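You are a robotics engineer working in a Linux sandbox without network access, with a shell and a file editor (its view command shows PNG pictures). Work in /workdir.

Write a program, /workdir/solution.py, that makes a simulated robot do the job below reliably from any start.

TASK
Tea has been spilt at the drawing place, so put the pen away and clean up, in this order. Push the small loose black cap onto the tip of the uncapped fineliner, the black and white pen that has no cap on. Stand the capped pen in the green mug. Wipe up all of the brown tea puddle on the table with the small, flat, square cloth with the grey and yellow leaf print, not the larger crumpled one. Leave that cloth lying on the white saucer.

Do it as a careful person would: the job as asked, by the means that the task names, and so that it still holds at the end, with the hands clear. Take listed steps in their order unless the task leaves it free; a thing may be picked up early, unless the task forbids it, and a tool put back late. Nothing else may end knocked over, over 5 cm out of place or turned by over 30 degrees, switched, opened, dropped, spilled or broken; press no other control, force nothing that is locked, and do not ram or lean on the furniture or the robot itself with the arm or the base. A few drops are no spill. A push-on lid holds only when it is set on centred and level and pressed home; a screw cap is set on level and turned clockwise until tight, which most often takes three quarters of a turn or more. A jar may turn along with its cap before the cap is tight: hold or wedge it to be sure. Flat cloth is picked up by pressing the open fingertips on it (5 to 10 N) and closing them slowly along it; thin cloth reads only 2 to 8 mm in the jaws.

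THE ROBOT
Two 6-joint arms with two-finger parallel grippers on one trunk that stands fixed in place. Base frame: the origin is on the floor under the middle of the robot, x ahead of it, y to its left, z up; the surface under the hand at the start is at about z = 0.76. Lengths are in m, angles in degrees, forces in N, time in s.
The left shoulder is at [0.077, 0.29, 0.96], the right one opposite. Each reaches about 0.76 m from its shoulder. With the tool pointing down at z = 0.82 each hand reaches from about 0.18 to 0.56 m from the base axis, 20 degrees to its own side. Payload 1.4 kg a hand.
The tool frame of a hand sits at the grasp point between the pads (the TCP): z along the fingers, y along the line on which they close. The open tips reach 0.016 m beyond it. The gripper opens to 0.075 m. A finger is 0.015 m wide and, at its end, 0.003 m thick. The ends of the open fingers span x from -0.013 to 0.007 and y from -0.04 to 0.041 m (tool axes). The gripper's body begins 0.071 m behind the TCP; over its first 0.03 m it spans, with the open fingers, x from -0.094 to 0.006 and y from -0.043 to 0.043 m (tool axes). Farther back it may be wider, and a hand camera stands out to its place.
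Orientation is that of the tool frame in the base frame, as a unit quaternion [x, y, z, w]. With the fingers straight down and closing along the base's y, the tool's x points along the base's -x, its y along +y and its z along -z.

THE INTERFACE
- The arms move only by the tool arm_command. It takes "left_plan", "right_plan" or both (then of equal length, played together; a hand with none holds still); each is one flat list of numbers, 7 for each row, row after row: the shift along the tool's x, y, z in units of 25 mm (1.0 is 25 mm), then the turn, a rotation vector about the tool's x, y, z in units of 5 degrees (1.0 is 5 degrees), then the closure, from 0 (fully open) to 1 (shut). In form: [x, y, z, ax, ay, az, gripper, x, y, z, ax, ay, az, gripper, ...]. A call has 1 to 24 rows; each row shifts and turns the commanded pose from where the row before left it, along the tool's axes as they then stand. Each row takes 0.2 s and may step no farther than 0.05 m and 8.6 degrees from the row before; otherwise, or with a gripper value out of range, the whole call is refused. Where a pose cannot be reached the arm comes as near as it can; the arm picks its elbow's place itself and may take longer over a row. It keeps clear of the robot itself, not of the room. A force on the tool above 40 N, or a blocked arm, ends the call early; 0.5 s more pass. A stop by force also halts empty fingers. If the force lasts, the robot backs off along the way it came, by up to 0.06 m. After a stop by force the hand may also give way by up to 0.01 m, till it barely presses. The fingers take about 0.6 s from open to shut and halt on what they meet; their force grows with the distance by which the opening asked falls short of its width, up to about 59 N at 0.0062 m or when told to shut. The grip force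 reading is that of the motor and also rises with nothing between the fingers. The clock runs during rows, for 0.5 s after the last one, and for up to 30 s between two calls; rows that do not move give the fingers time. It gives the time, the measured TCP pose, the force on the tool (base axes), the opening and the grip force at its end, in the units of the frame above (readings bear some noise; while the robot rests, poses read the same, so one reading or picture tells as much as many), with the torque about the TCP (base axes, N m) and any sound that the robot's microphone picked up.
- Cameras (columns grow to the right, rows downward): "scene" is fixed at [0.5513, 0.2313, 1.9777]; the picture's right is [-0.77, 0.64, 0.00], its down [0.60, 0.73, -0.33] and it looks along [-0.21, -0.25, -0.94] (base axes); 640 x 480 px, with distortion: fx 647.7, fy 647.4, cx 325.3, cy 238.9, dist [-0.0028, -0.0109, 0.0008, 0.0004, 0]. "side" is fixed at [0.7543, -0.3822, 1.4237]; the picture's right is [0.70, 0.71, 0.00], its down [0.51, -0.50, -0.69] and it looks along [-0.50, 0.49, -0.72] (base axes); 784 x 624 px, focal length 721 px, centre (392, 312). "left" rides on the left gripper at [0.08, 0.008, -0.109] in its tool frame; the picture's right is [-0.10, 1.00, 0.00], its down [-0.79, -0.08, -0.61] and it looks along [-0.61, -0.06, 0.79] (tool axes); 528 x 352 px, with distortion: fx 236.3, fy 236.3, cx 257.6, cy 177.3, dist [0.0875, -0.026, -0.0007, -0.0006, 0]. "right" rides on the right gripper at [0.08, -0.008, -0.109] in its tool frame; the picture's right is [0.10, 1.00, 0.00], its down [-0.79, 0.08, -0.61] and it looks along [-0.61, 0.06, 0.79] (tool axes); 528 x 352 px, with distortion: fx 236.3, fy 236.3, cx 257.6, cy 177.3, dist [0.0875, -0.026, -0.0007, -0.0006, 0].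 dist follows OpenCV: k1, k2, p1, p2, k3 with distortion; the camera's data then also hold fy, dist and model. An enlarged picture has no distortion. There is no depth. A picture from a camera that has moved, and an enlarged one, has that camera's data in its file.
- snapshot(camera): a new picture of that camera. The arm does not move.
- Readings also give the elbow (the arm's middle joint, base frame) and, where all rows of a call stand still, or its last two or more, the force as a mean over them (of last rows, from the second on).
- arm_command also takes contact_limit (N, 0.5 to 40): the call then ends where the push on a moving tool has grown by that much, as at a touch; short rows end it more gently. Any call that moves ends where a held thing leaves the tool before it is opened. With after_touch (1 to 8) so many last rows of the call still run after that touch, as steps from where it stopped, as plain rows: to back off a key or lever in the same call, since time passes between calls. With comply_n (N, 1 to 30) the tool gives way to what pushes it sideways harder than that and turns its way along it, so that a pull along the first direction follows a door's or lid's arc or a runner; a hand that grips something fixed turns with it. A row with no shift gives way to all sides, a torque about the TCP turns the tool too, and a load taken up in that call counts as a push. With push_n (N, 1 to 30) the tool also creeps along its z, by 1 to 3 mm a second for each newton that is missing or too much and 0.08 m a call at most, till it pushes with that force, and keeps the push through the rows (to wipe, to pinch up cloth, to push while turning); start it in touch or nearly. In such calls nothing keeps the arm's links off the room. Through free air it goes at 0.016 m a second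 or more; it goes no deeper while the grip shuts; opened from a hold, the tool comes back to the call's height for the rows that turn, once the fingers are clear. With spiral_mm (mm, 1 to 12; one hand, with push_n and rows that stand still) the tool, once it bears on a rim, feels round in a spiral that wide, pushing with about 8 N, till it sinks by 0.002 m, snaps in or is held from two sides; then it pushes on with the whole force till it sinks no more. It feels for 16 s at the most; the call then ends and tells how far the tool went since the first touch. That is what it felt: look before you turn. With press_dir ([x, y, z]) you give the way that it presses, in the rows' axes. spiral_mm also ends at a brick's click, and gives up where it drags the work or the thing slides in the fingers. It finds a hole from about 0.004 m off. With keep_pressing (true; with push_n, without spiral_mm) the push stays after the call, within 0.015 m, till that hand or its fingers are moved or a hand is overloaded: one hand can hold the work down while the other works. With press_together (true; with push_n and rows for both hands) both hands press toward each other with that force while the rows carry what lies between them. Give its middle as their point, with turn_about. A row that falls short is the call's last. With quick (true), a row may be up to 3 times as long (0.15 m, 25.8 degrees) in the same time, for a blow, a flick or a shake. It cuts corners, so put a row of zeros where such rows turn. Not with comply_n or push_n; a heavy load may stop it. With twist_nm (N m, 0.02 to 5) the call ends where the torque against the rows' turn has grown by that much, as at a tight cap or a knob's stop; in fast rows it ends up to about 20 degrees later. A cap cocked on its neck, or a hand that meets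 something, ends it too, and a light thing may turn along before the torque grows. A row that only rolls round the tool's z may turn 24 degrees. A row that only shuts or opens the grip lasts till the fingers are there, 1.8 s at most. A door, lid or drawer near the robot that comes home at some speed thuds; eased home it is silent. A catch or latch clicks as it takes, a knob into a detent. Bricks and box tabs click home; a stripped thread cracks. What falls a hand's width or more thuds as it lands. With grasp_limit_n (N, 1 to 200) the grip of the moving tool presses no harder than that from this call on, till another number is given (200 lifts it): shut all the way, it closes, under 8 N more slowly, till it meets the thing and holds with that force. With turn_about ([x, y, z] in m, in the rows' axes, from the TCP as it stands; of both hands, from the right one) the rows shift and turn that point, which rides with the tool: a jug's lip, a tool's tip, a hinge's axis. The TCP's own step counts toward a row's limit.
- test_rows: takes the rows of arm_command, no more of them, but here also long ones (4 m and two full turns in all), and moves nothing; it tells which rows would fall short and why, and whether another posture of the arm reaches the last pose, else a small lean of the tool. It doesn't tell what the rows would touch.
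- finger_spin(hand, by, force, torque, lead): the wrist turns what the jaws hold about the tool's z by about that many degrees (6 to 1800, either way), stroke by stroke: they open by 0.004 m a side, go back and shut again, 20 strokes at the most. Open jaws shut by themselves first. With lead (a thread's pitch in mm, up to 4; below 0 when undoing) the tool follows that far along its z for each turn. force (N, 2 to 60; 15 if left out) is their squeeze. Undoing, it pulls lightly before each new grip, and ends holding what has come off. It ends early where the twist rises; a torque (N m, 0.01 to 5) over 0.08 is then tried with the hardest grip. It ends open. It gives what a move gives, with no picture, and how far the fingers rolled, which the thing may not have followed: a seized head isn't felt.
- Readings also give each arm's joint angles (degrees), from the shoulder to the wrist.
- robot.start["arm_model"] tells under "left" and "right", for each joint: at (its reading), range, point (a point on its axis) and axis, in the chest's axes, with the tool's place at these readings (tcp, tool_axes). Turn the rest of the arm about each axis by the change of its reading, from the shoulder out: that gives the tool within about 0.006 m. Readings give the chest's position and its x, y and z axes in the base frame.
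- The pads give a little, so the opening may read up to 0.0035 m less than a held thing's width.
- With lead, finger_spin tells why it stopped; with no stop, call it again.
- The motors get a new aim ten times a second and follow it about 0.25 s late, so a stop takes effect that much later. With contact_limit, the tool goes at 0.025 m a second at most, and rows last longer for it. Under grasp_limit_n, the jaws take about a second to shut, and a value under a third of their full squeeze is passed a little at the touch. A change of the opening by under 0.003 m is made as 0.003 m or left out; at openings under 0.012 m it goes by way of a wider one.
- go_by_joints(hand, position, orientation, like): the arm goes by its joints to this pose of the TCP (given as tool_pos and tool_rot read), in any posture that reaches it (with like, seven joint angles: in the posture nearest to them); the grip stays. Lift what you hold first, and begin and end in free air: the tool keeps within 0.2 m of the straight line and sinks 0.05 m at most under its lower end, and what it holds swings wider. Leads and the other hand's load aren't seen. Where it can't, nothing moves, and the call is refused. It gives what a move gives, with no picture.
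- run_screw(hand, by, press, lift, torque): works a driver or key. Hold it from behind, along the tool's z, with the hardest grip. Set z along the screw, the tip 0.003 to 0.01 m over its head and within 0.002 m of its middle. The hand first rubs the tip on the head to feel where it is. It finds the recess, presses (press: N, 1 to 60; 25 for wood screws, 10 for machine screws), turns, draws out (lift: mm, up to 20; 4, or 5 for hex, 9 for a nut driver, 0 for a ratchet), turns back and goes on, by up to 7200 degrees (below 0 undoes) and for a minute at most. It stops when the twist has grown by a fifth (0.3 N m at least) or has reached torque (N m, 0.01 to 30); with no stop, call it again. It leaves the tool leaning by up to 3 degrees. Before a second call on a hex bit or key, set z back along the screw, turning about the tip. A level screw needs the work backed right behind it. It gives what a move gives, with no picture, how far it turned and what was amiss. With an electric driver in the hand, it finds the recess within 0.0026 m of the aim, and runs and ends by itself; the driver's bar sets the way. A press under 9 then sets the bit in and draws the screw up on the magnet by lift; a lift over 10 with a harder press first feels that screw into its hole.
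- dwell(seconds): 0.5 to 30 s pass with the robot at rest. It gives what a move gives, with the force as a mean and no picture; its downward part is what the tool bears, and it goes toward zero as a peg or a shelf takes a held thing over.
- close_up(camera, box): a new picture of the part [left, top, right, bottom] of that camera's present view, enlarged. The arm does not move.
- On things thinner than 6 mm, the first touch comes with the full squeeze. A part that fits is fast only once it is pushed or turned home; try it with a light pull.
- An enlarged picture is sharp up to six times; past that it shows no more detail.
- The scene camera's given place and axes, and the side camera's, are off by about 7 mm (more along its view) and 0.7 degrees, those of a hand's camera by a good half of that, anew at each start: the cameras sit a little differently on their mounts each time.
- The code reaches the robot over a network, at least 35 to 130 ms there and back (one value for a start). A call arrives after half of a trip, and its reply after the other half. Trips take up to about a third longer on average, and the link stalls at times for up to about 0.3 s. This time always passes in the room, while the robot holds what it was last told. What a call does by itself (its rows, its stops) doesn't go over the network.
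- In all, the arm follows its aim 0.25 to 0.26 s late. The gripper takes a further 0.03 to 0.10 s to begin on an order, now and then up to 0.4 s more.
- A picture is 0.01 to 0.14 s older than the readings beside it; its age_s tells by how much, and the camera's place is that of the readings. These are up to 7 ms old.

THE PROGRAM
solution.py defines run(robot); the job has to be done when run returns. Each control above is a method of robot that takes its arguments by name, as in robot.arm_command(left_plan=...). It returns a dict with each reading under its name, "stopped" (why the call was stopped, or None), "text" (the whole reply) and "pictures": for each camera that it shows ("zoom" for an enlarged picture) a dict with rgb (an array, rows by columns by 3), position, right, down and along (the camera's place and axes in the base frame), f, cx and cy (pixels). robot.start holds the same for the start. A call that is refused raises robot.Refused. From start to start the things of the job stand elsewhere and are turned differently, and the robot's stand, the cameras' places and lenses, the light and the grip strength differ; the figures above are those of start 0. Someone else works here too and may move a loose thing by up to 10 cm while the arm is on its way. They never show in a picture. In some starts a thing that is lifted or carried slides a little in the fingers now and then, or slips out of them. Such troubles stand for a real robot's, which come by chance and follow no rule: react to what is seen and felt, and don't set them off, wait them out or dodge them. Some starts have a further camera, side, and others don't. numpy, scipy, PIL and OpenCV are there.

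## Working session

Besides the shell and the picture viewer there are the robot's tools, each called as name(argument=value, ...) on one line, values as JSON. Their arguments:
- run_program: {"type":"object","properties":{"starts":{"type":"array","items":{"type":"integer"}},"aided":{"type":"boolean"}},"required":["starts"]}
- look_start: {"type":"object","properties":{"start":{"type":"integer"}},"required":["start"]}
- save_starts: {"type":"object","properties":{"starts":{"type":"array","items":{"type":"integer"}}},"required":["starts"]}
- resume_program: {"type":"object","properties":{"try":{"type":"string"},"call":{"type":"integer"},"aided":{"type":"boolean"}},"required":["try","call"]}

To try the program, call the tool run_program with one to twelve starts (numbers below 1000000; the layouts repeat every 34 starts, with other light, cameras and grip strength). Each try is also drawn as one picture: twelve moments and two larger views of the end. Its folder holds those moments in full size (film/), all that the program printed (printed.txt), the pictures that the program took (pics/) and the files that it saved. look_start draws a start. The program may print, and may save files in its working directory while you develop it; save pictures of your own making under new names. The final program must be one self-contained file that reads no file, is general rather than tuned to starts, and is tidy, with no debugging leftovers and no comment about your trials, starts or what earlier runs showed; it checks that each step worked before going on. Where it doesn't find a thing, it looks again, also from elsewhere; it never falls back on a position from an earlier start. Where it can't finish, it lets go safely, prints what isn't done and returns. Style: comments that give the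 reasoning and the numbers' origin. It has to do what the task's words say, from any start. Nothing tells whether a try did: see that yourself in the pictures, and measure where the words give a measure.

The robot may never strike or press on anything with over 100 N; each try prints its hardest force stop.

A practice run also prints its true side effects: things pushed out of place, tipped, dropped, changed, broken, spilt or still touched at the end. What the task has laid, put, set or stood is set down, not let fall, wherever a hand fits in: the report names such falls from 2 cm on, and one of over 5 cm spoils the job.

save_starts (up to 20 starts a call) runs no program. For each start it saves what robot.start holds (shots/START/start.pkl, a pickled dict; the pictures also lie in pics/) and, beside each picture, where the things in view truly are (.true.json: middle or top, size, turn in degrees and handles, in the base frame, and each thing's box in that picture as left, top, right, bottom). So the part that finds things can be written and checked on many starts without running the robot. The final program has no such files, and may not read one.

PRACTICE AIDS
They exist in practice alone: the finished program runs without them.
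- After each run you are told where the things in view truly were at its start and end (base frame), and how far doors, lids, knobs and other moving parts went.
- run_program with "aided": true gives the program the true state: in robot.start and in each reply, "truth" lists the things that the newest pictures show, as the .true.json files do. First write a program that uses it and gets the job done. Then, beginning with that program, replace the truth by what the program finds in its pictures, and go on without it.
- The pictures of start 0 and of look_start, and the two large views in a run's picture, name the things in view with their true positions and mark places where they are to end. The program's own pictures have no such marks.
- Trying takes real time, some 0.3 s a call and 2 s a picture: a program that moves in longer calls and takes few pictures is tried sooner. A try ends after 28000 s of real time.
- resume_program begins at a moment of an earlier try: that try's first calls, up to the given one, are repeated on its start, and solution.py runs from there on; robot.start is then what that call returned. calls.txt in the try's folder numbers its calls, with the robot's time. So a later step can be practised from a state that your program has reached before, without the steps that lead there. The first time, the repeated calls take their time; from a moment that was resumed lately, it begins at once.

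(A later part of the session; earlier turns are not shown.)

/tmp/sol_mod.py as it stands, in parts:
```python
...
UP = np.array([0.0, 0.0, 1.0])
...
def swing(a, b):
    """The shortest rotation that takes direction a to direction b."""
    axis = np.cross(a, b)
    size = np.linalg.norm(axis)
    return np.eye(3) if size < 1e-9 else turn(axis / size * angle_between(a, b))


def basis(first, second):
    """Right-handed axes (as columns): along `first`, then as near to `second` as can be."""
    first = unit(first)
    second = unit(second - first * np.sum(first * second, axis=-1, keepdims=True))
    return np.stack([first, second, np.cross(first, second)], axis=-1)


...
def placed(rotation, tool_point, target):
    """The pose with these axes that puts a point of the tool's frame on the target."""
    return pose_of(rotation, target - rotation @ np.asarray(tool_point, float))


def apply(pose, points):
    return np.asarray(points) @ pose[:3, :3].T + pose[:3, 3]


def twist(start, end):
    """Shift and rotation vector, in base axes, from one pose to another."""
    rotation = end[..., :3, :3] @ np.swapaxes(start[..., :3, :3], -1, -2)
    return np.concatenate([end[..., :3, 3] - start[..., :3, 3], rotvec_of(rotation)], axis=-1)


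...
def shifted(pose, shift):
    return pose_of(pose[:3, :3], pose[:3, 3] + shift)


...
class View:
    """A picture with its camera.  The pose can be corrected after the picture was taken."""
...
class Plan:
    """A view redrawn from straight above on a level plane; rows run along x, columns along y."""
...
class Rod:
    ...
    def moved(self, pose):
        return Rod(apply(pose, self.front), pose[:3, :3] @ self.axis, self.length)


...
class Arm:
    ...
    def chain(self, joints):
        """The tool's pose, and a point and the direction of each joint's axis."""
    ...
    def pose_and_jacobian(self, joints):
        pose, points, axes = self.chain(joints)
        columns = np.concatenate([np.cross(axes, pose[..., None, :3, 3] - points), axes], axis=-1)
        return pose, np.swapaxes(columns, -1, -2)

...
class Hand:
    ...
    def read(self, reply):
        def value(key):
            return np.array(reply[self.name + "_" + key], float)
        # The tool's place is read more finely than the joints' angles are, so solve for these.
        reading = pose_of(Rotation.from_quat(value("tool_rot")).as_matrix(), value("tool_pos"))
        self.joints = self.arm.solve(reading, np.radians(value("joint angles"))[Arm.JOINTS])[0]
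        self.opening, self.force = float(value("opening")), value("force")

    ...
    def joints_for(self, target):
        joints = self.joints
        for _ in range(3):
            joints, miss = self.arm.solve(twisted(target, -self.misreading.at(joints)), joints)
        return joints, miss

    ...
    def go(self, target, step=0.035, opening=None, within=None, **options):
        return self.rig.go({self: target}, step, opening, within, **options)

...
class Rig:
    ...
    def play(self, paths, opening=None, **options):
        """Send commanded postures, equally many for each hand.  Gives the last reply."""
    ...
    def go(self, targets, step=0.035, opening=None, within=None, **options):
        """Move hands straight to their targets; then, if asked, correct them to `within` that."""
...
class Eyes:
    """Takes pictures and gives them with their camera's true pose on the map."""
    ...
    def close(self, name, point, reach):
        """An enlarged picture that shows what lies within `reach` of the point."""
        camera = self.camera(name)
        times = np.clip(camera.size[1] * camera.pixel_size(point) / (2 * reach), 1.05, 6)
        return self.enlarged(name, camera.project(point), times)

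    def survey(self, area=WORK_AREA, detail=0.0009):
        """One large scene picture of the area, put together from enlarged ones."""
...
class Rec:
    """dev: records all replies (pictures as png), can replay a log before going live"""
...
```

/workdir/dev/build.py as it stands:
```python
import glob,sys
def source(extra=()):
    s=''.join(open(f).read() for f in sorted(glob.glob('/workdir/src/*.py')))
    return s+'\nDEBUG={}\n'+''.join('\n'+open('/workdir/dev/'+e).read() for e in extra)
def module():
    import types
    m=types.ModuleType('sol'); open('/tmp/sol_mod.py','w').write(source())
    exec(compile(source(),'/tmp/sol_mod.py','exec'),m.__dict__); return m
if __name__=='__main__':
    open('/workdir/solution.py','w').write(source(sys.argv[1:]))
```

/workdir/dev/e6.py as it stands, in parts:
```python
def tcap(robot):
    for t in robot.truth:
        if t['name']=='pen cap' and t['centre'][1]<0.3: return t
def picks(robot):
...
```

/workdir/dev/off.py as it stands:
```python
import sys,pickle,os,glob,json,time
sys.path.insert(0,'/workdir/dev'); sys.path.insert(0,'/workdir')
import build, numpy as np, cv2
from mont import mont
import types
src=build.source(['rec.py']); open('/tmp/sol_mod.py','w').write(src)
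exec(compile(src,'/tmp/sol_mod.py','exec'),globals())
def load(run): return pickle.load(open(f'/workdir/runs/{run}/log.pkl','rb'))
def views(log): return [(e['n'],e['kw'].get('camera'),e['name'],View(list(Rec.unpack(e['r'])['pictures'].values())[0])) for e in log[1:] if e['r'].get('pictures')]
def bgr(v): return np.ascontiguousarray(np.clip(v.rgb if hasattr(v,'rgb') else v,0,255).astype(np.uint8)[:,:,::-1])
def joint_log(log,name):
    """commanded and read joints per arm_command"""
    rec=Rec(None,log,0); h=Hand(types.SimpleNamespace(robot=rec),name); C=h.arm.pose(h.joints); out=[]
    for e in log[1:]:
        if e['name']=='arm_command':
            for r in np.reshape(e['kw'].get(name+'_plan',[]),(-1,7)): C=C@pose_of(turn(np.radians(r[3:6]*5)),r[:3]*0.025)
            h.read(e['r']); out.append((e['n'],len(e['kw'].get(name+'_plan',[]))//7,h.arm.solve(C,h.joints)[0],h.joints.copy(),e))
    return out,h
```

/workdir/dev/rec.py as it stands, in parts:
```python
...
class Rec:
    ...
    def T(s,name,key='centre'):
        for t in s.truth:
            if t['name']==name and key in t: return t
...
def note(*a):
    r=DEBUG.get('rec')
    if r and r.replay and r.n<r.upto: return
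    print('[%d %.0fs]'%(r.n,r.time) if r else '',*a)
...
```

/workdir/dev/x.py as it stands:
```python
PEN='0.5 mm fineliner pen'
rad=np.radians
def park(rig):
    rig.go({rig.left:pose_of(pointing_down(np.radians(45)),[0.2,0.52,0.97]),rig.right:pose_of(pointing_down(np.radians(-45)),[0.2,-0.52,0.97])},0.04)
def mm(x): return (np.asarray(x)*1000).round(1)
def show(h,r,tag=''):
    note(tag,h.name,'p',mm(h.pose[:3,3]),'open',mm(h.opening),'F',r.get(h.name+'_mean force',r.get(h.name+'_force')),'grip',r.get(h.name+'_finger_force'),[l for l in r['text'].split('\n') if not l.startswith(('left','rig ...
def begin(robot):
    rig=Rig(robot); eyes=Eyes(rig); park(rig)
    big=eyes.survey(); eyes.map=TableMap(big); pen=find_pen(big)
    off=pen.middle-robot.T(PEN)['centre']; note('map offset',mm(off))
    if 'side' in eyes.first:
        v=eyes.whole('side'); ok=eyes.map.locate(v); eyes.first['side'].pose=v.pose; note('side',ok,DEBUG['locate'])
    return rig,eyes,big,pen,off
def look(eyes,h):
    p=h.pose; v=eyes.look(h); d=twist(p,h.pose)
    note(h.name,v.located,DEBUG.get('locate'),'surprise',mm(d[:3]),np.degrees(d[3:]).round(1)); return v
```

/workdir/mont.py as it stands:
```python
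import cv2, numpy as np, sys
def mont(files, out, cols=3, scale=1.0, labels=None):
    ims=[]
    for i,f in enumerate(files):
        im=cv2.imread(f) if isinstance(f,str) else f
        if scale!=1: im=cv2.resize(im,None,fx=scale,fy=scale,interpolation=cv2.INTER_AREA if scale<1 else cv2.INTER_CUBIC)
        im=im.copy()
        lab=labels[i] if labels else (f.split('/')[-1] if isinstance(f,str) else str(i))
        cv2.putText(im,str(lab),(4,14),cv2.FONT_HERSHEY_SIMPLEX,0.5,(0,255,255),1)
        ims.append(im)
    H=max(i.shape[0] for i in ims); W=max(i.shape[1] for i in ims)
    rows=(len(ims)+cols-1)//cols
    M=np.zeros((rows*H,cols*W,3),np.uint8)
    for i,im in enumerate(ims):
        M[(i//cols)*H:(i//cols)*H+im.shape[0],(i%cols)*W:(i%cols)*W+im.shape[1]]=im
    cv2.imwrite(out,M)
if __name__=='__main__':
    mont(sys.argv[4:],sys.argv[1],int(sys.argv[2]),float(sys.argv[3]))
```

View /workdir/v/a.png

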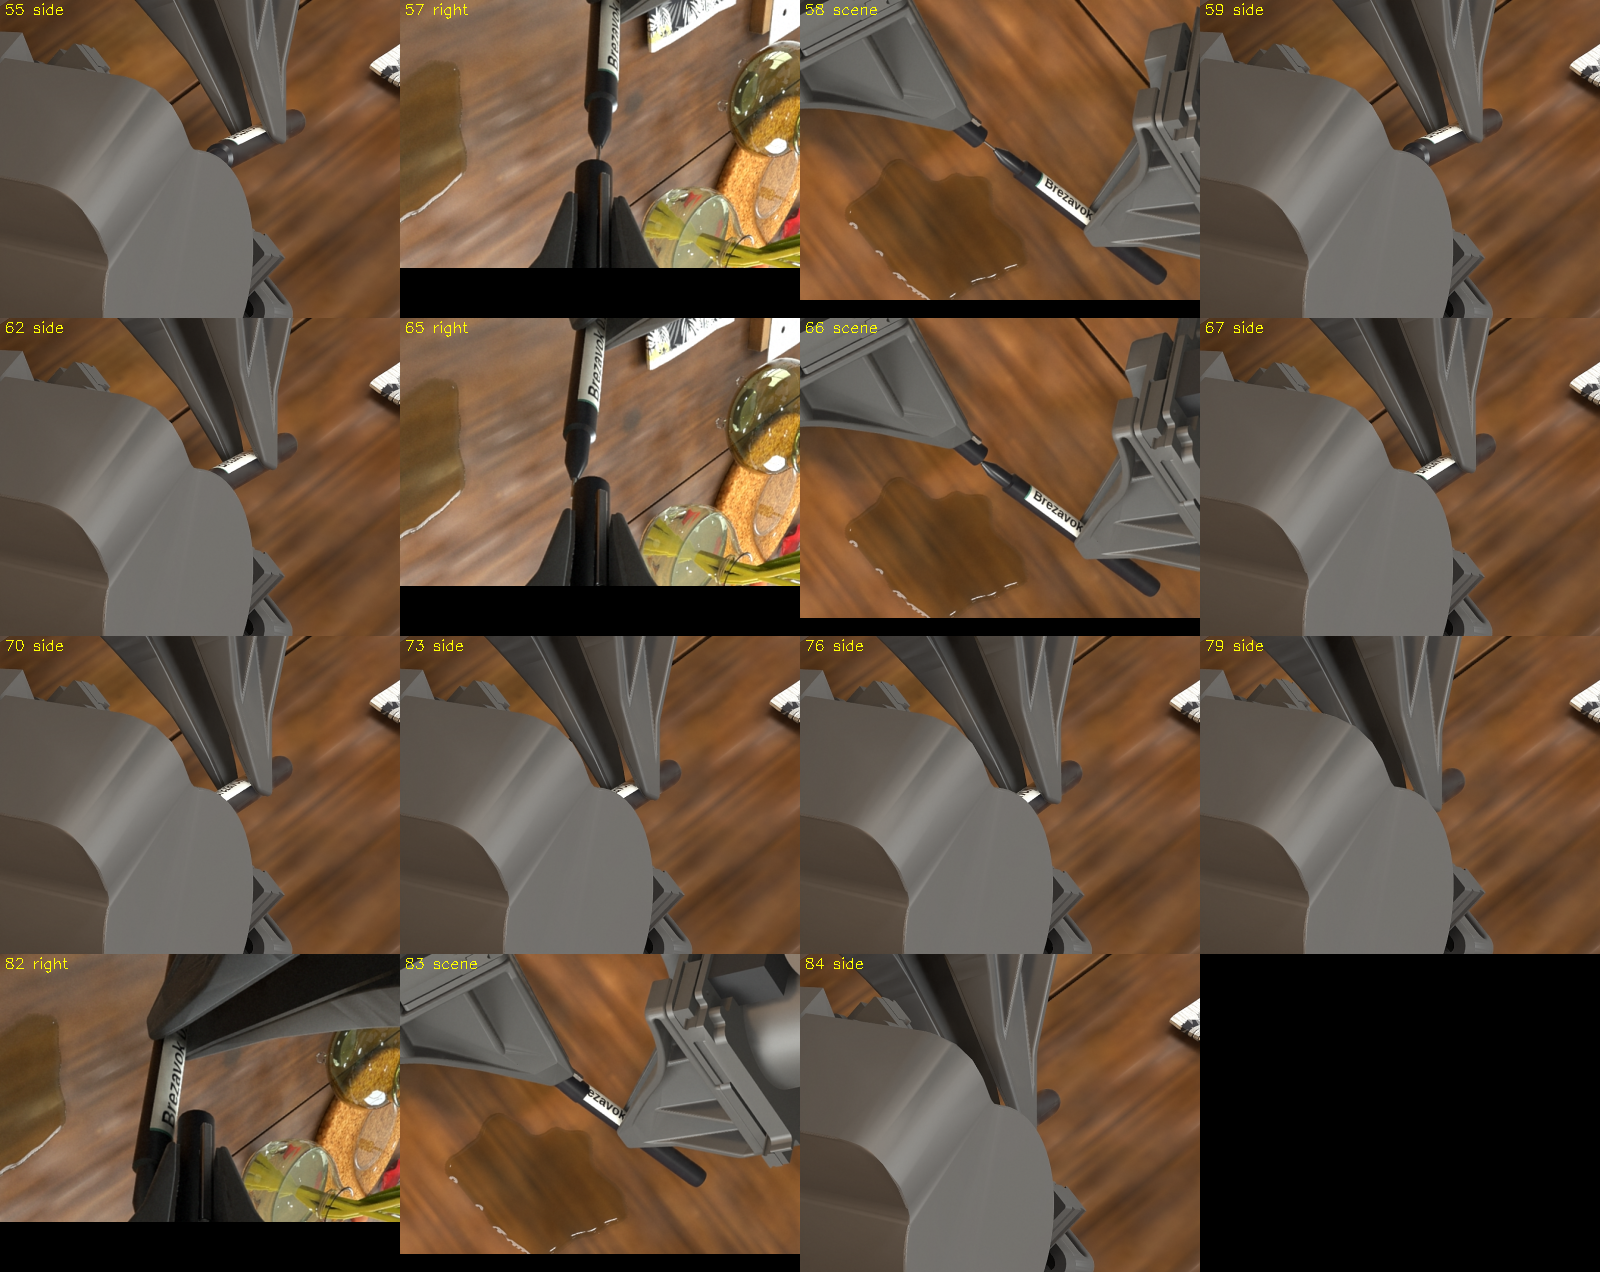

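```bash
cd /workdir; cat > dev/e8.py <<'E'
REPLAY=('011_start0',59)
K=np.array([80,80,80,10,10,10.])
def spring(h,q,point,F):
    pose,J=h.arm.pose_and_jacobian(q); Jp=J[:3]+np.cross(J[3:].T,point-pose[:3,3]).T
    return Jp.T@F/K
def experiment(robot):
    rig,eyes,big,off,held_pen,held_cap,PL,PR,a,m=picks(robot); L,R=rig.hands
    def state(tag,all=True,side=True):
        if all: eyes.close('right',m-0.01*a,0.04); eyes.close('scene',m-0.01*a,0.04)
        if side: eyes.close('side',m-0.01*a,0.05)
        p,c=held_pen.moved(L.pose),held_cap.moved(R.pose); tp,tc=robot.T(PEN),tcap(robot)
        d=(np.array(tc['centre'])+0.019*c.axis)-(np.array(tp['centre'])+0.06*p.axis)
        note(tag,'true tip',mm(-d@basis(a,UP)),'tilts',tp['tilt'],tc['tilt'])
        return d-a*(d@a),d@a
    for gap in (0.01,0.004,0.003):
        lat,g=state('align'); T=shifted(L.pose,lat+(g-gap)*a); L.go(T,0.005,within=0.001)
    lat,g=state('before')
    held_pen.front=held_pen.front+L.pose[:3,:3].T@(held_cap.moved(R.pose).front-held_pen.moved(L.pose).front-g*a)
    c0=held_cap.moved(R.pose); a=-c0.axis; B=basis(a,UP); qR=R.joints.copy(); cR=R.command.copy()
    A0=swing(held_pen.moved(L.pose).axis,a)@L.pose[:3,:3]
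    def report(tag,r):
        p,c=held_pen.moved(L.pose),held_cap.moved(R.pose)
        note(tag,'tip',mm((p.front-c.front)@B),'ang',np.degrees((p.axis+c.axis)@B)[1:].round(1),'cap',mm((c.front-c0.front)@B),'FL',(L.force@B).round(0),'FR',(R.force@B).round(0),[l for l in r['text'].split('\n') if not l.startswith(('left','right','time','chest'))])
    def target(theta,tip): return placed(swing(a,B@[np.cos(theta),np.sin(theta),0])@A0,held_pen.front,c0.front+B@tip)
    th=rad(12)   # pen steeper: its lower edge (-u side) leads
    tip=np.array([-0.003,0.0012,0])
    L.go(target(th,tip+[-0.004,0,0]),0.01); L.go(target(th,tip),0.005,within=0.0005); report('tilted',robot.last); state('tilted')
    q0=L.joints_for(target(th,tip))[0]; bias=L.command-L.joints
    def press(theta,tip,F,n=4,tag=''):
        q=L.joints_for(target(theta,np.array(tip)))[0]; F=B@F
        pL=L.arm.pose(q); ptL=apply(pL,held_pen.front); ptR=apply(R.arm.pose(qR),held_cap.front)
        r=rig.play({L:np.linspace(L.command,q+bias+spring(L,q,ptL,F),n+1)[1:],R:np.linspace(R.command,cR+spring(R,qR,ptR,-F),n+1)[1:]})
        report(tag+' %.0f %s'%(np.degrees(theta),(F@B).round(1)),r)
    press(th,[0,0.0012,0],[0.3,0,0]); press(th,[0,0.0012,0],[1,0,0]); press(th,[0,0.0012,0],[2,0,0]); state('touch',False)
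    for f in (0.5,1,1.5): press(th,[0,0.0005,0],[2,-f,0])
    state('slid')
    for t in (10,8,6,4,2,0): press(rad(t),[0.001,0,0],[2,-1.2,0])
    state('straight')
    for k in range(8):
        p,c=held_pen.moved(L.pose),held_cap.moved(R.pose); d=(p.front-c.front)@a
        press(0,[d,0,0],[3,0,0])
    state('end')
E
python3 dev/build.py rec.py x.py e6.py e8.py
```

```text
(no output)
```

resume_program(try="011_start0", call=59, aided=true)

```text
start 0: the program ran to its end; ended at 125 s after 41 calls; force stops 0; side effects: liner near is still touched; liner near/cap is still touched; picture: runs/013_start0/film.png
truly, at the start (base frame, m): 0.5 mm fineliner pen middle [0.416, 0.084, 0.765], turned -99.0 degrees; mug top [0.477, -0.18, 0.767], turned -2.0 degrees; leaf print cloth middle [0.442, 0.163, 0.763], its own corners [[0.397, 0.215, 0.762], [0.392, 0.205, 0.766], [0.488, 0.206, 0.766], [0.493, 0.204, 0.762]], 55% lying open; saucer middle [0.321, -0.177, 0.769], turned -165.0 degrees; mug middle [0.495, -0.181, 0.807], turned -2.0 degrees; pen cap middle [0.339, 0.0, 0.779], turned -90.0 degrees; pressed cranesbill middle [0.343, 0.276, 0.773], turned -90.0 degrees; pressed rock rose middle [0.323, 0.306, 0.773], turned -90.0 degrees; pressed flowering sprig middle [0.443, 0.288, 0.773], turned -90.0 degrees; pressed dandelion leaf middle [0.371, 0.335, 0.773], turned -90.0 degrees; magnifying glass middle [0.4, -0.429, 0.764], turned -90.0 degrees; flower press board middle [0.396, 0.331, 0.766], turned -91.0 degrees; blotting board middle [0.404, 0.338, 0.772], turned -90.0 degrees; round glass cup middle [0.557, 0.214, 0.794], turned -48.0 degrees; pressed seed head middle [0.344, 0.395, 0.773], turned -90.0 degrees; lemongrass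 bunch middle [0.592, 0.149, 0.875], turned -90.0 degrees
truly, at the end (base frame, m): 0.5 mm fineliner pen middle [0.434, -0.016, 0.85], turned -138.0 degrees; mug top [0.477, -0.18, 0.767], turned -2.0 degrees; leaf print cloth middle [0.442, 0.163, 0.763], its own corners [[0.397, 0.215, 0.762], [0.392, 0.205, 0.766], [0.488, 0.206, 0.766], [0.493, 0.204, 0.762]], 55% lying open; saucer middle [0.321, -0.177, 0.769], turned -165.0 degrees; pen cap middle [0.448, -0.058, 0.887], turned -128.0 degrees; mug middle [0.495, -0.181, 0.807], turned -2.0 degrees; rubber stamp middle [0.62, -0.12, 0.799], turned -90.0 degrees; lemongrass bunch middle [0.592, 0.149, 0.875], turned -90.0 degrees; lemongrass vase middle [0.622, 0.122, 0.796], turned -90.0 degrees; round glass cup middle [0.557, 0.214, 0.794], turned -48.0 degrees; pressed cranesbill middle [0.343, 0.276, 0.773], turned -90.0 degrees; pad of herb labels middle [0.61, -0.27, 0.764], turned -90.0 degrees; rose petal middle [0.65, 0.167, 0.763], turned 80.0 degrees; pressed flowering sprig middle [0.443, 0.288, 0.773], turned -90.0 degrees; pressed rock rose middle [0.323, 0.306, 0.773], turned -90.0 degrees; flower press board middle [0.396, 0.331, 0.766], turned -91.0 degrees
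 FR [ 1.  0. -1.] []
[72 98s]  12 [ 1. -0.  0.] tip [0.6 1.5 1.6] ang [11.9  0.2] cap [-1.8 -1.1  0.1] FL [-0.  4.  1.] FR [ 3. -0.  1.] []
[73 99s]  12 [ 2. -0.  0.] tip [1.2 1.9 1.8] ang [12.   0.4] cap [-1.9 -1.2 -0.1] FL [-2.  2.  1.] FR [0. 1. 6.] []
[74 99s] touch true tip [0.  1.3 1. ] tilts 39 50
[75 101s]  12 [ 2.  -0.5 -0. ] tip [1.2 1.3 2. ] ang [12.1  0.4] cap [-1.9 -0.9 -0.1] FL [1. 7. 1.] FR [3. 0. 2.] []
[76 102s]  12 [ 2. -1.  0.] tip [1.4 1.1 2. ] ang [12.1  0.1] cap [-2.2 -0.8 -0.6] FL [-2.  6.  2.] FR [1. 1. 5.] []
[77 104s]  12 [ 2.  -1.5 -0. ] tip [1.4 0.1 2.1] ang [12.2  0.1] cap [-2.3 -0.1 -0.6] FL [-0.  6.  2.] FR [ 2. -0.  3.] []
[80 104s] slid true tip [0.8 0.5 1.2] tilts 39 51
[81 105s]  10 [ 2.  -1.2 -0. ] tip [ 3.4 -1.3  0.9] ang [11.3  0.1] cap [-2.8  0.1  0. ] FL [-3. -1. -1.] FR [ 2.  1. -1.] []
[82 107s]  8 [ 2.  -1.2 -0. ] tip [ 5.  -0.9  0.7] ang [9.7 0.2] cap [-3.1  0.2  0.3] FL [-3. -2. -1.] FR [ 2. -0.  0.] []
[83 108s]  6 [ 2.  -1.2 -0. ] tip [ 5.6 -1.2  1. ] ang [7.6 0.2] cap [-3.3  0.4  0.5] FL [-4. -2. -1.] FR [ 2. -1.  0.] []
[84 110s]  4 [ 2.  -1.2 -0. ] tip [ 6.5 -1.3  0.9] ang [5.9 0.2] cap [-3.9  0.7  0.8] FL [-5. -2. -1.] FR [2. 1. 1.] []
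[85 111s]  2 [ 2.  -1.2 -0. ] tip [ 7.6 -1.3  0.7] ang [4.2 0.5] cap [-4.1  0.7  0.7] FL [-3. -0. -0.] FR [ 2. -0. -0.] []
[86 112s]  0 [ 2.  -1.2 -0. ] tip [ 9.2 -1.5  0.8] ang [2.5 0.7] cap [-4.2  0.6  0.8] FL [-4. -2. -1.] FR [ 2. -1.  1.] []
[89 112s] straight true tip [ 7.8 -0.2 -0.2] tilts 49 51
[90 114s]  0 [ 3. -0. -0.] tip [19.  -0.4  0.4] ang [2.  0.9] cap [-5.2 -0.5  1.1] FL [-4. -2. -1.] FR [2. 1. 3.] []
[91 116s]  0 [ 3. -0. -0.] tip [23.3 -0.7  0.1] ang [0.9 0.4] cap [-5.1 -1.6  0.7] FL [-5.  0. -0.] FR [2. 1. 4.] []
[92 117s]  0 [ 3. -0. -0.] tip [23.5 -1.  -0.1] ang [0.3 0.2] cap [-4.4 -2.4  0.5] FL [-7. -1. -0.] FR [3. 1. 3.] []
[93 119s]  0 [ 3. -0. -0.] tip [23.5 -1.   0. ] ang [0.3 0.2] cap [-4.3 -2.5  0.5] FL [-7. -1.  0.] FR [3. 2. 2.] []
[94 120s]  0 [ 3. -0. -0.] tip [23.4 -1.   0.1] ang [0.3 0.2] cap [-4.2 -2.5  0.4] FL [-6. -1. -0.] FR [2. 1. 2.] []
[95 122s]  0 [ 3. -0. -0.] tip [23.6 -0.8  0.1] ang [0.3 0.2] cap [-4.2 -2.6  0.4] FL [-6. -1. -1.] FR [2. 1. 3.] []
[96 123s]  0 [ 3. -0. -0.] tip [23.6 -0.8  0.2] ang [0.4 0.2] cap [-4.2 -2.6  0.4] FL [-7. -1.  0.] FR [ 3. -0.  2.] []
[97 124s]  0 [ 3. -0. -0.] tip [23.5 -0.7  0.2] ang [0.4 0.2] cap [-4.2 -2.7  0.3] FL [-5. -1. -0.] FR [3. 2. 3.] []
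[100 124s] end true tip [21.3  0.1  0.2] tilts 50 50
```

```bash
cd /workdir
sed -e "s/^REPLAY=.*/REPLAY=('013_start0',100)/" dev/e8.py > dev/e9.py; cat >> dev/e9.py <<'E'
    d=(held_pen.moved(L.pose).front-held_cap.moved(R.pose).front)@a
    for f in (1,0,-1,-2):
        press(0,[d,0,0],[f,0,0])
    state('pull',False)
    for f in (1,3,5,7,9,11,13,15,18,21):
        press(0,[d,0,0],[f,0,0])
        if f in (9,15,21): state('pushed',False)
    for f in (10,3,0,-1,-2,-3):
        press(0,[d,0,0],[f,0,0])
    state('pull')
E
python3 dev/build.py rec.py x.py e6.py e9.py
```

```text
(no output)
```

resume_program(try="013_start0", call=100, aided=true)

```text
start 0: the program ran to its end; ended at 179 s after 27 calls; force stops 0; side effects: liner near is still touched; liner near/cap is still touched; picture: runs/014_start0/film.png
truly, at the start (base frame, m): 0.5 mm fineliner pen middle [0.416, 0.084, 0.765], turned -99.0 degrees; mug top [0.477, -0.18, 0.767], turned -2.0 degrees; leaf print cloth middle [0.442, 0.163, 0.763], its own corners [[0.397, 0.215, 0.762], [0.392, 0.205, 0.766], [0.488, 0.206, 0.766], [0.493, 0.204, 0.762]], 55% lying open; saucer middle [0.321, -0.177, 0.769], turned -165.0 degrees; mug middle [0.495, -0.181, 0.807], turned -2.0 degrees; pen cap middle [0.339, 0.0, 0.779], turned -90.0 degrees; pressed cranesbill middle [0.343, 0.276, 0.773], turned -90.0 degrees; pressed rock rose middle [0.323, 0.306, 0.773], turned -90.0 degrees; pressed flowering sprig middle [0.443, 0.288, 0.773], turned -90.0 degrees; pressed dandelion leaf middle [0.371, 0.335, 0.773], turned -90.0 degrees; magnifying glass middle [0.4, -0.429, 0.764], turned -90.0 degrees; flower press board middle [0.396, 0.331, 0.766], turned -91.0 degrees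; blotting board middle [0.404, 0.338, 0.772], turned -90.0 degrees; round glass cup middle [0.557, 0.214, 0.794], turned -48.0 degrees; pressed seed head middle [0.344, 0.395, 0.773], turned -90.0 degrees; lemongrass bunch middle [0.592, 0.149, 0.875], turned -90.0 degrees
truly, at the end (base frame, m): 0.5 mm fineliner pen middle [0.434, -0.016, 0.851], turned -138.0 degrees; mug top [0.477, -0.18, 0.767], turned -2.0 degrees; leaf print cloth middle [0.442, 0.163, 0.763], its own corners [[0.397, 0.215, 0.762], [0.392, 0.205, 0.766], [0.488, 0.206, 0.766], [0.493, 0.204, 0.762]], 55% lying open; saucer middle [0.321, -0.177, 0.769], turned -165.0 degrees; pen cap middle [0.447, -0.058, 0.89], turned -128.0 degrees; mug middle [0.495, -0.181, 0.807], turned -2.0 degrees; rubber stamp middle [0.62, -0.12, 0.799], turned -90.0 degrees; lemongrass bunch middle [0.592, 0.149, 0.875], turned -90.0 degrees; lemongrass vase middle [0.622, 0.122, 0.796], turned -90.0 degrees; round glass cup middle [0.557, 0.214, 0.794], turned -48.0 degrees; pressed cranesbill middle [0.343, 0.276, 0.773], turned -90.0 degrees; pad of herb labels middle [0.61, -0.27, 0.764], turned -90.0 degrees; rose petal middle [0.65, 0.167, 0.763], turned 80.0 degrees; pressed flowering sprig middle [0.443, 0.288, 0.773], turned -90.0 degrees; pressed rock rose middle [0.323, 0.306, 0.773], turned -90.0 degrees; flower press board middle [0.396, 0.331, 0.766], turned -91.0 degrees
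0 [13. -0. -0.] tip [22.5 -1.4 -0.8] ang [-1.  -0.5] cap [-5.5 -3.1  0.2] FL [-1.  1.  1.] FR [-1. -0.  0.] ['heard: snap', 'stops so far: 3', 'stopped in row 4 (left hand): the arm was blocked; the commanded pose is now the measured one']
  [114] stopped: stopped in row 4 (left hand): the arm was blocked; the commanded pose is now the measured one
[114 163s]  0 [15. -0.  0.] tip [22.9 -1.9 -0.6] ang [-1.6 -0.9] cap [-6.1 -3.1  0.3] FL [-3.  2.  0.] FR [ 0.  0. -1.] ['stops so far: 4', 'stopped in row 4 (left hand): the arm was blocked; the commanded pose is now the measured one']
[115 163s] pushed true tip [21.9 -0.6 -1.1] tilts 52 50
  [116] stopped: stopped in row 8 (left hand): the arm was blocked; the commanded pose is now the measured one
[116 166s]  0 [18. -0. -0.] tip [22.7 -2.2 -0.6] ang [-1.7 -1.2] cap [-4.9 -1.1 -0.4] FL [-3.  4.  1.] FR [ 1.  0. -0.] ['stops so far: 5', 'stopped in row 8 (left hand): the arm was blocked; the commanded pose is now the measured one']
  [117] stopped: stopped in row 8 (left hand): the arm was blocked; the commanded pose is now the measured one
[117 169s]  0 [21. -0.  0.] tip [23.1 -3.6 -1.2] ang [-2.2 -1.6] cap [-4.8  1.5 -1.4] FL [-3.  3.  2.] FR [2. 1. 0.] ['stops so far: 6', 'stopped in row 8 (left hand): the arm was blocked; the commanded pose is now the measured one']
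[118 169s] pushed true tip [22.6 -2.7 -1.2] tilts 52 51
  [119] stopped: stopped in row 4 (left hand): the arm was blocked; the commanded pose is now the measured one
[119 171s]  0 [10. -0. -0.] tip [18.3 -2.9 -1.3] ang [-2.  -1.7] cap [-4.1 -1.4 -2.3] FL [ 1. -1. -1.] FR [ 1.  1. -1.] ['heard: pop', 'stops so far: 7', 'stopped in row 4 (left hand): the arm was blocked; the commanded pose is now the measured one']
[120 172s]  0 [ 3. -0. -0.] tip [24.1 -1.9 -0.6] ang [ 0.5 -0.5] cap [-3.8  0.5 -0.1] FL [-3.  2.  0.] FR [ 4.  2. -1.] ['stops so far: 7']
[121 174s]  0 [0. 0. 0.] tip [21.9 -2.  -0.6] ang [ 0.5 -0.4] cap [-2.6 -0.5  0.4] FL [-2.  3.  1.] FR [0. 1. 4.] ['stops so far: 7']
[122 175s]  0 [-1.  0. -0.] tip [20.5 -1.6 -0.7] ang [ 0.6 -0.5] cap [-1.6 -1.3  0.4] FL [ 1.  1. -0.] FR [-1.  0.  3.] ['stops so far: 7']
[123 177s]  0 [-2.  0. -0.] tip [18.9 -1.3 -0.5] ang [ 0.5 -0.5] cap [-0.5 -1.9 -0.1] FL [1. 3. 0.] FR [-2.  1.  4.] ['stops so far: 7']
[124 178s]  0 [-3.  0.  0.] tip [17.5 -1.2 -1.3] ang [ 0.5 -0.6] cap [ 0.1 -1.8 -0.2] FL [ 1.  2. -0.] FR [-0. -0. -1.] ['stops so far: 7']
[127 178s] pull true tip [20.3 -2.2 -1.5] tilts 49 51
```

```bash
cd /workdir; head -14 runs/014_start0/printed.txt | cut -c1-200
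```

```text
[392.9  90.  759.9]
[100 124s] end true tip [21.3  0.1  0.2] tilts 50 50
[101 145s]  0 [ 1. -0.  0.] tip [22.4 -1.2  0.4] ang [ 0.1 -0.3] cap [-3.7 -3.2 -0.1] FL [-1. -1. -1.] FR [1. 1. 4.] []
[102 147s]  0 [0. 0. 0.] tip [21.4 -0.9  0.3] ang [-0.3 -0.4] cap [-3.7 -3.6 -0.3] FL [-1. -2.  0.] FR [ 0.  0. -1.] []
[103 148s]  0 [-1.  0. -0.] tip [19.2  0.3 -0.2] ang [-0.2 -0.6] cap [-1.9 -4.6 -0.4] FL [ 1. -1. -1.] FR [-1. -1.  5.] []
[104 150s]  0 [-2.  0. -0.] tip [17.2 -0.  -0. ] ang [-0.9 -0.9] cap [-1.8 -5.2 -1.1] FL [-1. -2. -0.] FR [ 0. -0. -4.] []
[105 150s] pull true tip [19.7 -0.8  0.2] tilts 51 50
[106 151s]  0 [ 1. -0.  0.] tip [22.3 -1.1  0.5] ang [-0.3 -0.4] cap [-4.  -3.8  0.1] FL [-4. -2.  1.] FR [ 1. -0. -2.] []
[107 153s]  0 [ 3. -0. -0.] tip [24.  -0.6  0.1] ang [-0.1 -0.1] cap [-4.1 -3.6  0.3] FL [-4. -1. -0.] FR [ 2. -1.  5.] []
[108 154s]  0 [ 5. -0. -0.] tip [25.1 -0.  -0.2] ang [ 0.1 -0.1] cap [-4.5 -3.4  0.3] FL [-7. -2.  0.] FR [ 6.  0. -2.] []
[109 156s]  0 [ 7. -0.  0.] tip [25.7  0.3 -0.2] ang [ 0.2 -0.1] cap [-4.6 -3.4  0.5] FL [-8. -2. -1.] FR [7. 1. 2.] []
  [110] stopped: stopped in row 4 (left hand): the arm was blocked; the commanded pose is now the measured one
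[110 158s]  0 [ 9. -0. -0.] tip [18.1 -1.4 -0.2] ang [-1.6 -1.1] cap [-3.9 -5.  -1.1] FL [-1. -0.  1.] FR [ 1. -0.  0.] ['stops so far: 1', 'stopped in row 4 (left hand): the arm was blocked; the comm
[111 158s] pushed true tip [18.   0.3  0.1] tilts 52 50
```

```bash
cd /workdir; sed -n 12,20p runs/014_start0/printed.txt | cut -c1-330; python3 - <<'E'
exec(open('/workdir/dev/off.py').read())
log=load('014_start0')
for n in (110,113): print(log[n]['r']['text']); print({k:v for k,v in log[n]['r'].items() if not k.startswith(('left','right','chest','text','truth','pictures'))})
out,h=joint_log(log,'left')
print(np.degrees(h.arm.low),np.degrees(h.arm.high))
for n,rows,c,q,e in out:
    if 107<=n<=110: print(n,np.degrees(c).round(1),np.degrees(q).round(1),mm(twist(h.arm.pose(q),h.arm.pose(c))[:3]), np.degrees(np.linalg.norm(twist(h.arm.pose(q),h.arm.pose(c))[3:])))
P,pts,ax=h.arm.chain(h.joints); print(mm(apply(np.linalg.inv(P),pts))); print(ax@P[:3,:3])
E
```

```text
  [110] stopped: stopped in row 4 (left hand): the arm was blocked; the commanded pose is now the measured one
[110 158s]  0 [ 9. -0. -0.] tip [18.1 -1.4 -0.2] ang [-1.6 -1.1] cap [-3.9 -5.  -1.1] FL [-1. -0.  1.] FR [ 1. -0.  0.] ['stops so far: 1', 'stopped in row 4 (left hand): the arm was blocked; the commanded pose is now the measured one']
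[111 158s] pushed true tip [18.   0.3  0.1] tilts 52 50
  [112] stopped: stopped in row 4 (left hand): the arm was blocked; the commanded pose is now the measured one
[112 160s]  0 [11. -0. -0.] tip [20.7 -1.5 -0.8] ang [-1.  -0.8] cap [-4.6 -4.3 -0.1] FL [-1.  1.  0.] FR [ 0. -0. -0.] ['stops so far: 2', 'stopped in row 4 (left hand): the arm was blocked; the commanded pose is now the measured one']
  [113] stopped: stopped in row 4 (left hand): the arm was blocked; the commanded pose is now the measured one
[113 162s]  0 [13. -0. -0.] tip [22.5 -1.4 -0.8] ang [-1.  -0.5] cap [-5.5 -3.1  0.2] FL [-1.  1.  1.] FR [-1. -0.  0.] ['heard: snap', 'stops so far: 3', 'stopped in row 4 (left hand): the arm was blocked; the commanded pose is now the measured one']
  [114] stopped: stopped in row 4 (left hand): the arm was blocked; the commanded pose is now the measured one
[114 163s]  0 [15. -0.  0.] tip [22.9 -1.9 -0.6] ang [-1.6 -0.9] cap [-6.1 -3.1  0.3] FL [-3.  2.  0.] FR [ 0.  0. -1.] ['stops so far: 4', 'stopped in row 4 (left hand): the arm was blocked; the commanded pose is now the measured one']
time: 157.5
left_tool_pos: [0.4199, -0.0028, 0.848]
left_tool_rot: [0.44, 0.71, -0.045, 0.548]
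left_force: [-0.6, 0.1, -0.5]
left_wrist_torque: [0.09, 0.06, 0.02]
left_opening: 0.0088
left_finger_force: 59.6
left_joint angles: [44.9, 26.7, 0.0, 136.2, -49.4, 97.7, -23.7]
left_elbow: [0.158, 0.2022, 1.1961]
right_tool_pos: [0.4503, -0.0644, 0.8879]
right_tool_rot: [0.139, 0.924, 0.355, -0.022]
right_force: [0.0, -1.2, 0.7]
right_wrist_torque: [0.08, 0.02, 0.02]
right_opening: 0.0092
right_finger_force: 58.9
right_joint angles: [15.2, 37.7, 0.0, 87.4, 37.7, 51.3, 38.3]
right_elbow: [0.2351, -0.2521, 1.169]
left joints allow a turn about the tool's z of: [90.0, -140.0]
right joints allow a turn about the tool's z of: [80.0, -160.0]
chest position: [-0.0001, -0.0, 0.9599]
chest axes: [[1.0, 0.0, 0.0], [0.0, 1.0, 0.0], [0.0, 0.0, 1.0]]
stops so far: 1
stopped in row 4 (left hand): the arm was blocked; the commanded pose is now the measured one
{'stopped': 'stopped in row 4 (left hand): the arm was blocked; the commanded pose is now the measured one', 'time': 157.5, 'stops so far': 1, 'stopped in row 4 (left hand)': 'the arm was blocked; the commanded pose is now the measured one'}
time: 161.5
left_tool_pos: [0.42, -0.004, 0.851]
left_tool_rot: [0.441, 0.708, -0.047, 0.55]
left_force: [-1.2, 1.2, 0.7]
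left_wrist_torque: [-0.02, -0.03, -0.01]
left_opening: 0.0088
left_finger_force: 59.1
left_joint angles: [45.0, 26.3, 0.0, 136.2, -49.3, 97.5, -23.8]
left_elbow: [0.1572, 0.203, 1.1971]
right_tool_pos: [0.4486, -0.0626, 0.8883]
right_tool_rot: [0.137, 0.924, 0.357, -0.025]
right_force: [-0.5, 0.2, -0.8]
right_wrist_torque: [0.03, 0.01, 0.0]
right_opening: 0.0092
right_finger_force: 58.4
right_joint angles: [15.4, 37.7, 0.0, 87.4, 37.8, 51.1, 38.4]
right_elbow: [0.2351, -0.2521, 1.169]
left joints allow a turn about the tool's z of: [90.0, -140.0]
right joints allow a turn about the tool's z of: [80.0, -160.0]
chest position: [-0.0001, -0.0, 0.9599]
chest axes: [[1.0, 0.0, 0.0], [0.0, 1.0, 0.0], [0.0, 0.0, 1.0]]
heard: snap
stops so far: 3
stopped in row 4 (left hand): the arm was blocked; the commanded pose is now the measured one
{'stopped': 'stopped in row 4 (left hand): the arm was blocked; the commanded pose is now the measured one', 'time': 161.5, 'heard': 'snap', 'stops so far': 3, 'stopped in row 4 (left hand)': 'the arm was blocked; the commanded pose is now the measured one'}
[-148.  -88.    2.  -88.    2. -118.] [173. 118. 175.  88. 178. 118.]Traceback (most recent call last):
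  File "<stdin>", line 7, in <module>
NameError: name 'mm' is not defined
```

```bash
cd /workdir
sed -e "s/^REPLAY=.*/REPLAY=('013_start0',100)/" dev/e8.py > dev/e9.py; cat >> dev/e9.py <<'E'
    q,qR=L.joints.copy(),R.joints.copy(); a=-held_cap.moved(R.pose).axis
    sL=spring(L,q,apply(L.arm.pose(q),held_pen.front),a); sR=spring(R,qR,apply(R.arm.pose(qR),held_cap.front),-a)
    def pulse(top,end=1):
        f=np.r_[np.linspace(end,top,7)[1:],top,top,np.linspace(top,end,7)[1:]]
        r=rig.play({L:q+f[:,None]*sL,R:qR+f[:,None]*sR}); report('pulse %d'%top,r); state('',False); return r
    for top in (7,9,10,11,12,14,17,22):
        pulse(top)
    state('snapped')
    for top in (-2,-3,-4,-5,-6,-8,-10):
        if pulse(top,0).get('heard'): break
    state('end')
E
python3 dev/build.py rec.py x.py e6.py e9.py
```

```text
(no output)
```

resume_program(try="013_start0", call=100, aided=true)

```text
start 0: the program ran to its end; ended at 191 s after 32 calls; force stops 0; side effects: liner near is still touched; liner near/cap is still touched; picture: runs/015_start0/film.png
truly, at the start (base frame, m): 0.5 mm fineliner pen middle [0.416, 0.084, 0.765], turned -99.0 degrees; mug top [0.477, -0.18, 0.767], turned -2.0 degrees; leaf print cloth middle [0.442, 0.163, 0.763], its own corners [[0.397, 0.215, 0.762], [0.392, 0.205, 0.766], [0.488, 0.206, 0.766], [0.493, 0.204, 0.762]], 55% lying open; saucer middle [0.321, -0.177, 0.769], turned -165.0 degrees; mug middle [0.495, -0.181, 0.807], turned -2.0 degrees; pen cap middle [0.339, 0.0, 0.779], turned -90.0 degrees; pressed cranesbill middle [0.343, 0.276, 0.773], turned -90.0 degrees; pressed rock rose middle [0.323, 0.306, 0.773], turned -90.0 degrees; pressed flowering sprig middle [0.443,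 0.288, 0.773], turned -90.0 degrees; pressed dandelion leaf middle [0.371, 0.335, 0.773], turned -90.0 degrees; magnifying glass middle [0.4, -0.429, 0.764], turned -90.0 degrees; flower press board middle [0.396, 0.331, 0.766], turned -91.0 degrees; blotting board middle [0.404, 0.338, 0.772], turned -90.0 degrees; round glass cup middle [0.557, 0.214, 0.794], turned -48.0 degrees; pressed seed head middle [0.344, 0.395, 0.773], turned -90.0 degrees; lemongrass bunch middle [0.592, 0.149, 0.875], turned -90.0 degrees
truly, at the end (base frame, m): 0.5 mm fineliner pen middle [0.43, -0.004, 0.833], turned -139.0 degrees; mug top [0.477, -0.18, 0.767], turned -2.0 degrees; leaf print cloth middle [0.442, 0.163, 0.763], its own corners [[0.397, 0.215, 0.762], [0.392, 0.205, 0.766], [0.488, 0.206, 0.766], [0.493, 0.204, 0.762]], 55% lying open; saucer middle [0.321, -0.177, 0.769], turned -165.0 degrees; pen cap middle [0.452, -0.06, 0.884], turned -128.0 degrees; mug middle [0.495, -0.181, 0.807], turned -2.0 degrees; rubber stamp middle [0.62, -0.12, 0.799], turned -90.0 degrees; lemongrass bunch middle [0.592, 0.149, 0.875], turned -90.0 degrees; lemongrass vase middle [0.622, 0.122, 0.796], turned -90.0 degrees; round glass cup middle [0.557, 0.214, 0.794], turned -48.0 degrees; pressed cranesbill middle [0.343, 0.276, 0.773], turned -90.0 degrees; pressed flowering sprig middle [0.443, 0.288, 0.773], turned -90.0 degrees; rose petal middle [0.65, 0.167, 0.763], turned 80.0 degrees; pad of herb labels middle [0.61, -0.27, 0.764], turned -90.0 degrees; pressed rock rose middle [0.323, 0.306, 0.773], turned -90.0 degrees; flower press board middle [0.396, 0.331, 0.766], turned -91.0 degrees
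[392.9  90.  759.9]
[100 124s] end true tip [21.3  0.1  0.2] tilts 50 50
[101 146s] pulse 7 tip [22. -1.  0.] ang [ 0.3 -0.3] cap [-3.8 -2.7 -0.8] FL [ 0. -1. -1.] FR [1. 0. 1.] []
[102 146s]  true tip [22.3 -0.9 -0.6] tilts 51 51
[103 150s] pulse 9 tip [21.9 -0.9  0.2] ang [ 0.4 -0.3] cap [-4.7 -2.5 -0.7] FL [-1. -0.  0.] FR [0. 0. 2.] []
[104 150s]  true tip [21.3 -0.1  0.1] tilts 51 51
[105 153s] pulse 10 tip [23.5 -1.1  0.3] ang [0.2 0.3] cap [-5.2 -2.9  0.7] FL [-3. -0.  1.] FR [ 2. -0. -0.] ['heard: snap']
[106 153s]  true tip [22.7 -0.1  0.5] tilts 51 51
[107 157s] pulse 11 tip [23.1 -0.5 -0.3] ang [ 0.4 -0. ] cap [-5.3 -2.9  0.5] FL [-0. -3. -1.] FR [ 1. -0.  0.] []
[108 157s]  true tip [22.7  0.2  0.4] tilts 50 51
[109 161s] pulse 12 tip [23.  -0.8  0.1] ang [ 0.5 -0. ] cap [-5.9 -3.4  0. ] FL [ 0.  3. -0.] FR [-1. -1.  3.] []
[110 161s]  true tip [22.7 -0.1  0.2] tilts 51 51
[111 164s] pulse 14 tip [22.9 -1.   0.2] ang [ 0.4 -0.1] cap [-5.9 -3.2 -0.3] FL [ 0. -0.  0.] FR [ 1. -1. -5.] []
[112 164s]  true tip [22.9 -0.3 -0.7] tilts 51 51
[113 168s] pulse 17 tip [23.1 -0.9  0.3] ang [ 0.4 -0.2] cap [-6.1 -3.4 -0.1] FL [ 2.  2. -2.] FR [-1.  0.  0.] []
[114 168s]  true tip [22.9 -0.3 -0.5] tilts 51 51
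[115 172s] pulse 22 tip [23.  -1.   0.5] ang [ 0.3 -0.2] cap [-6.1 -3.2 -0.4] FL [-1.  2. -1.] FR [ 1.  0. -0.] []
[116 172s]  true tip [22.9 -0.3 -0.5] tilts 51 51
[119 172s] snapped true tip [22.9 -0.3 -0.5] tilts 51 51
[120 176s] pulse -2 tip [22.1 -0.4  0.2] ang [ 0.1 -0.2] cap [-5.6 -3.7 -0.4] FL [-1. -0. -1.] FR [-0.  1.  2.] []
[121 176s]  true tip [22.7 -0.2  0.4] tilts 51 51
[122 179s] pulse -3 tip [21.7 -0.2 -0.3] ang [ 0.3 -0.1] cap [-5.5 -3.6 -0. ] FL [ 1. -1.  0.] FR [ 1. -0. -2.] []
[123 179s]  true tip [22.7  0.   0.4] tilts 51 51
[124 183s] pulse -4 tip [21.4 -0.1  0. ] ang [ 0.1 -0.2] cap [-5.4 -3.8 -0.4] FL [ 1.  1. -0.] FR [-1.  0.  0.] []
[125 183s]  true tip [22.7 -0.   0.4] tilts 51 50
[126 186s] pulse -5 tip [21.5 -0.3  0.2] ang [ 0.  -0.1] cap [-6.  -4.   0.1] FL [-0. -0. -2.] FR [ 2. -0. -1.] []
[127 186s]  true tip [22.3 -1.1 -0.6] tilts 51 50
[128 190s] pulse -6 tip [ 1.3 -4.5  2.4] ang [-3.4 -2.4] cap [-3.3 -6.8 -3.5] FL [-3. -1.  1.] FR [ 2. -0. -2.] ['heard: pop']
[129 190s]  true tip [ 0.1 -3.6  2.2] tilts 53 50
[132 190s] end true tip [ 0.1 -3.6  2.2] tilts 53 50
```

```bash
cd /workdir; head -12 runs/015_start0/printed.txt | cut -c1-200
```

```text
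[392.9  90.  759.9]
[100 124s] end true tip [21.3  0.1  0.2] tilts 50 50
[101 146s] pulse 7 tip [22. -1.  0.] ang [ 0.3 -0.3] cap [-3.8 -2.7 -0.8] FL [ 0. -1. -1.] FR [1. 0. 1.] []
[102 146s]  true tip [22.3 -0.9 -0.6] tilts 51 51
[103 150s] pulse 9 tip [21.9 -0.9  0.2] ang [ 0.4 -0.3] cap [-4.7 -2.5 -0.7] FL [-1. -0.  0.] FR [0. 0. 2.] []
[104 150s]  true tip [21.3 -0.1  0.1] tilts 51 51
[105 153s] pulse 10 tip [23.5 -1.1  0.3] ang [0.2 0.3] cap [-5.2 -2.9  0.7] FL [-3. -0.  1.] FR [ 2. -0. -0.] ['heard: snap']
[106 153s]  true tip [22.7 -0.1  0.5] tilts 51 51
[107 157s] pulse 11 tip [23.1 -0.5 -0.3] ang [ 0.4 -0. ] cap [-5.3 -2.9  0.5] FL [-0. -3. -1.] FR [ 1. -0.  0.] []
[108 157s]  true tip [22.7  0.2  0.4] tilts 50 51
[109 161s] pulse 12 tip [23.  -0.8  0.1] ang [ 0.5 -0. ] cap [-5.9 -3.4  0. ] FL [ 0.  3. -0.] FR [-1. -1.  3.] []
[110 161s]  true tip [22.7 -0.1  0.2] tilts 51 51
```

```bash
cd /workdir
cat dev/t3.py; cat >> dev/off.py <<'E'
def mm(x): return (np.asarray(x)*1000).round(1)
def survey_of(run):
    """first survey of a run, by replay"""
    f=f'/tmp/survey_{run}.pkl'
    if os.path.exists(f):
        d=pickle.load(open(f,'rb')); v=View.__new__(View); v.__dict__.update(d); return v
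    log=load(run); V=views(log); first=[x for x in V if x[1]=='scene' and x[2]=='snapshot'][0][0]
    rec=Rec(None,log,10**6); rec.n=first-1
    e=Eyes.__new__(Eyes); e.rig=types.SimpleNamespace(hands=[]); e.robot=rec; e.first={'scene':View(rec.start['pictures']['scene'])}
    v=e.survey(); pickle.dump(v.__dict__,open(f,'wb')); return v
E
cat > dev/t4.py <<'E'
exec(open('/workdir/dev/off.py').read())
ims=[]
for s in (0,5,11,15):
    v=survey_of(f'008_start{s}'); p=Plan(v,(0.28,0.64,-0.26,0.3),0,0.001)
    ims.append(bgr(p.rgb[::-1,::-1]))
mont(ims,'/workdir/v/a.png',2)
E
python3 dev/t4.py
```

```text
from an import *
import build; S=build.module()
from tools_tab import truth
np.set_printoptions(precision=0,suppress=True,linewidth=200)
for s in range(0,40):
    T=truth(s); line=f'{s:2d} '
    for c in sys.argv[1:]:
        v=S.View(loadpic(f'shots/{s}/pics/000_{c}.png')); S.DEBUG.clear(); t=time.time()
        pen=S.find_pen(v);cap=S.find_cap(v);mug=S.find_mug(v);sau=S.find_saucer(v)
        def e(x,n,k='centre'): return '   -   ' if x is None else ('%3.0f %3.0f'%tuple((x[:2]-T[n][k][:2])*1000) if n in T else '   ?   ')
        caps=sorted([c[0] for c in S.DEBUG.get('caps',[])],reverse=True)[:3]
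        line+=f"| pen {e(pen and pen.middle,'0.5 mm fineliner pen')} {S.DEBUG['pen']:.2f} cap {e(cap and cap.middle,'pen cap')} {cap and int(cap.axis[2])} {caps} mug {e(mug,'mug_top','top')} {S.DEBUG['mug']:.2f} sau {e(sau,'saucer')} {S.DEBUG['saucer']:.2f} {time.time()-t:.1f}s"
    print(line)
```

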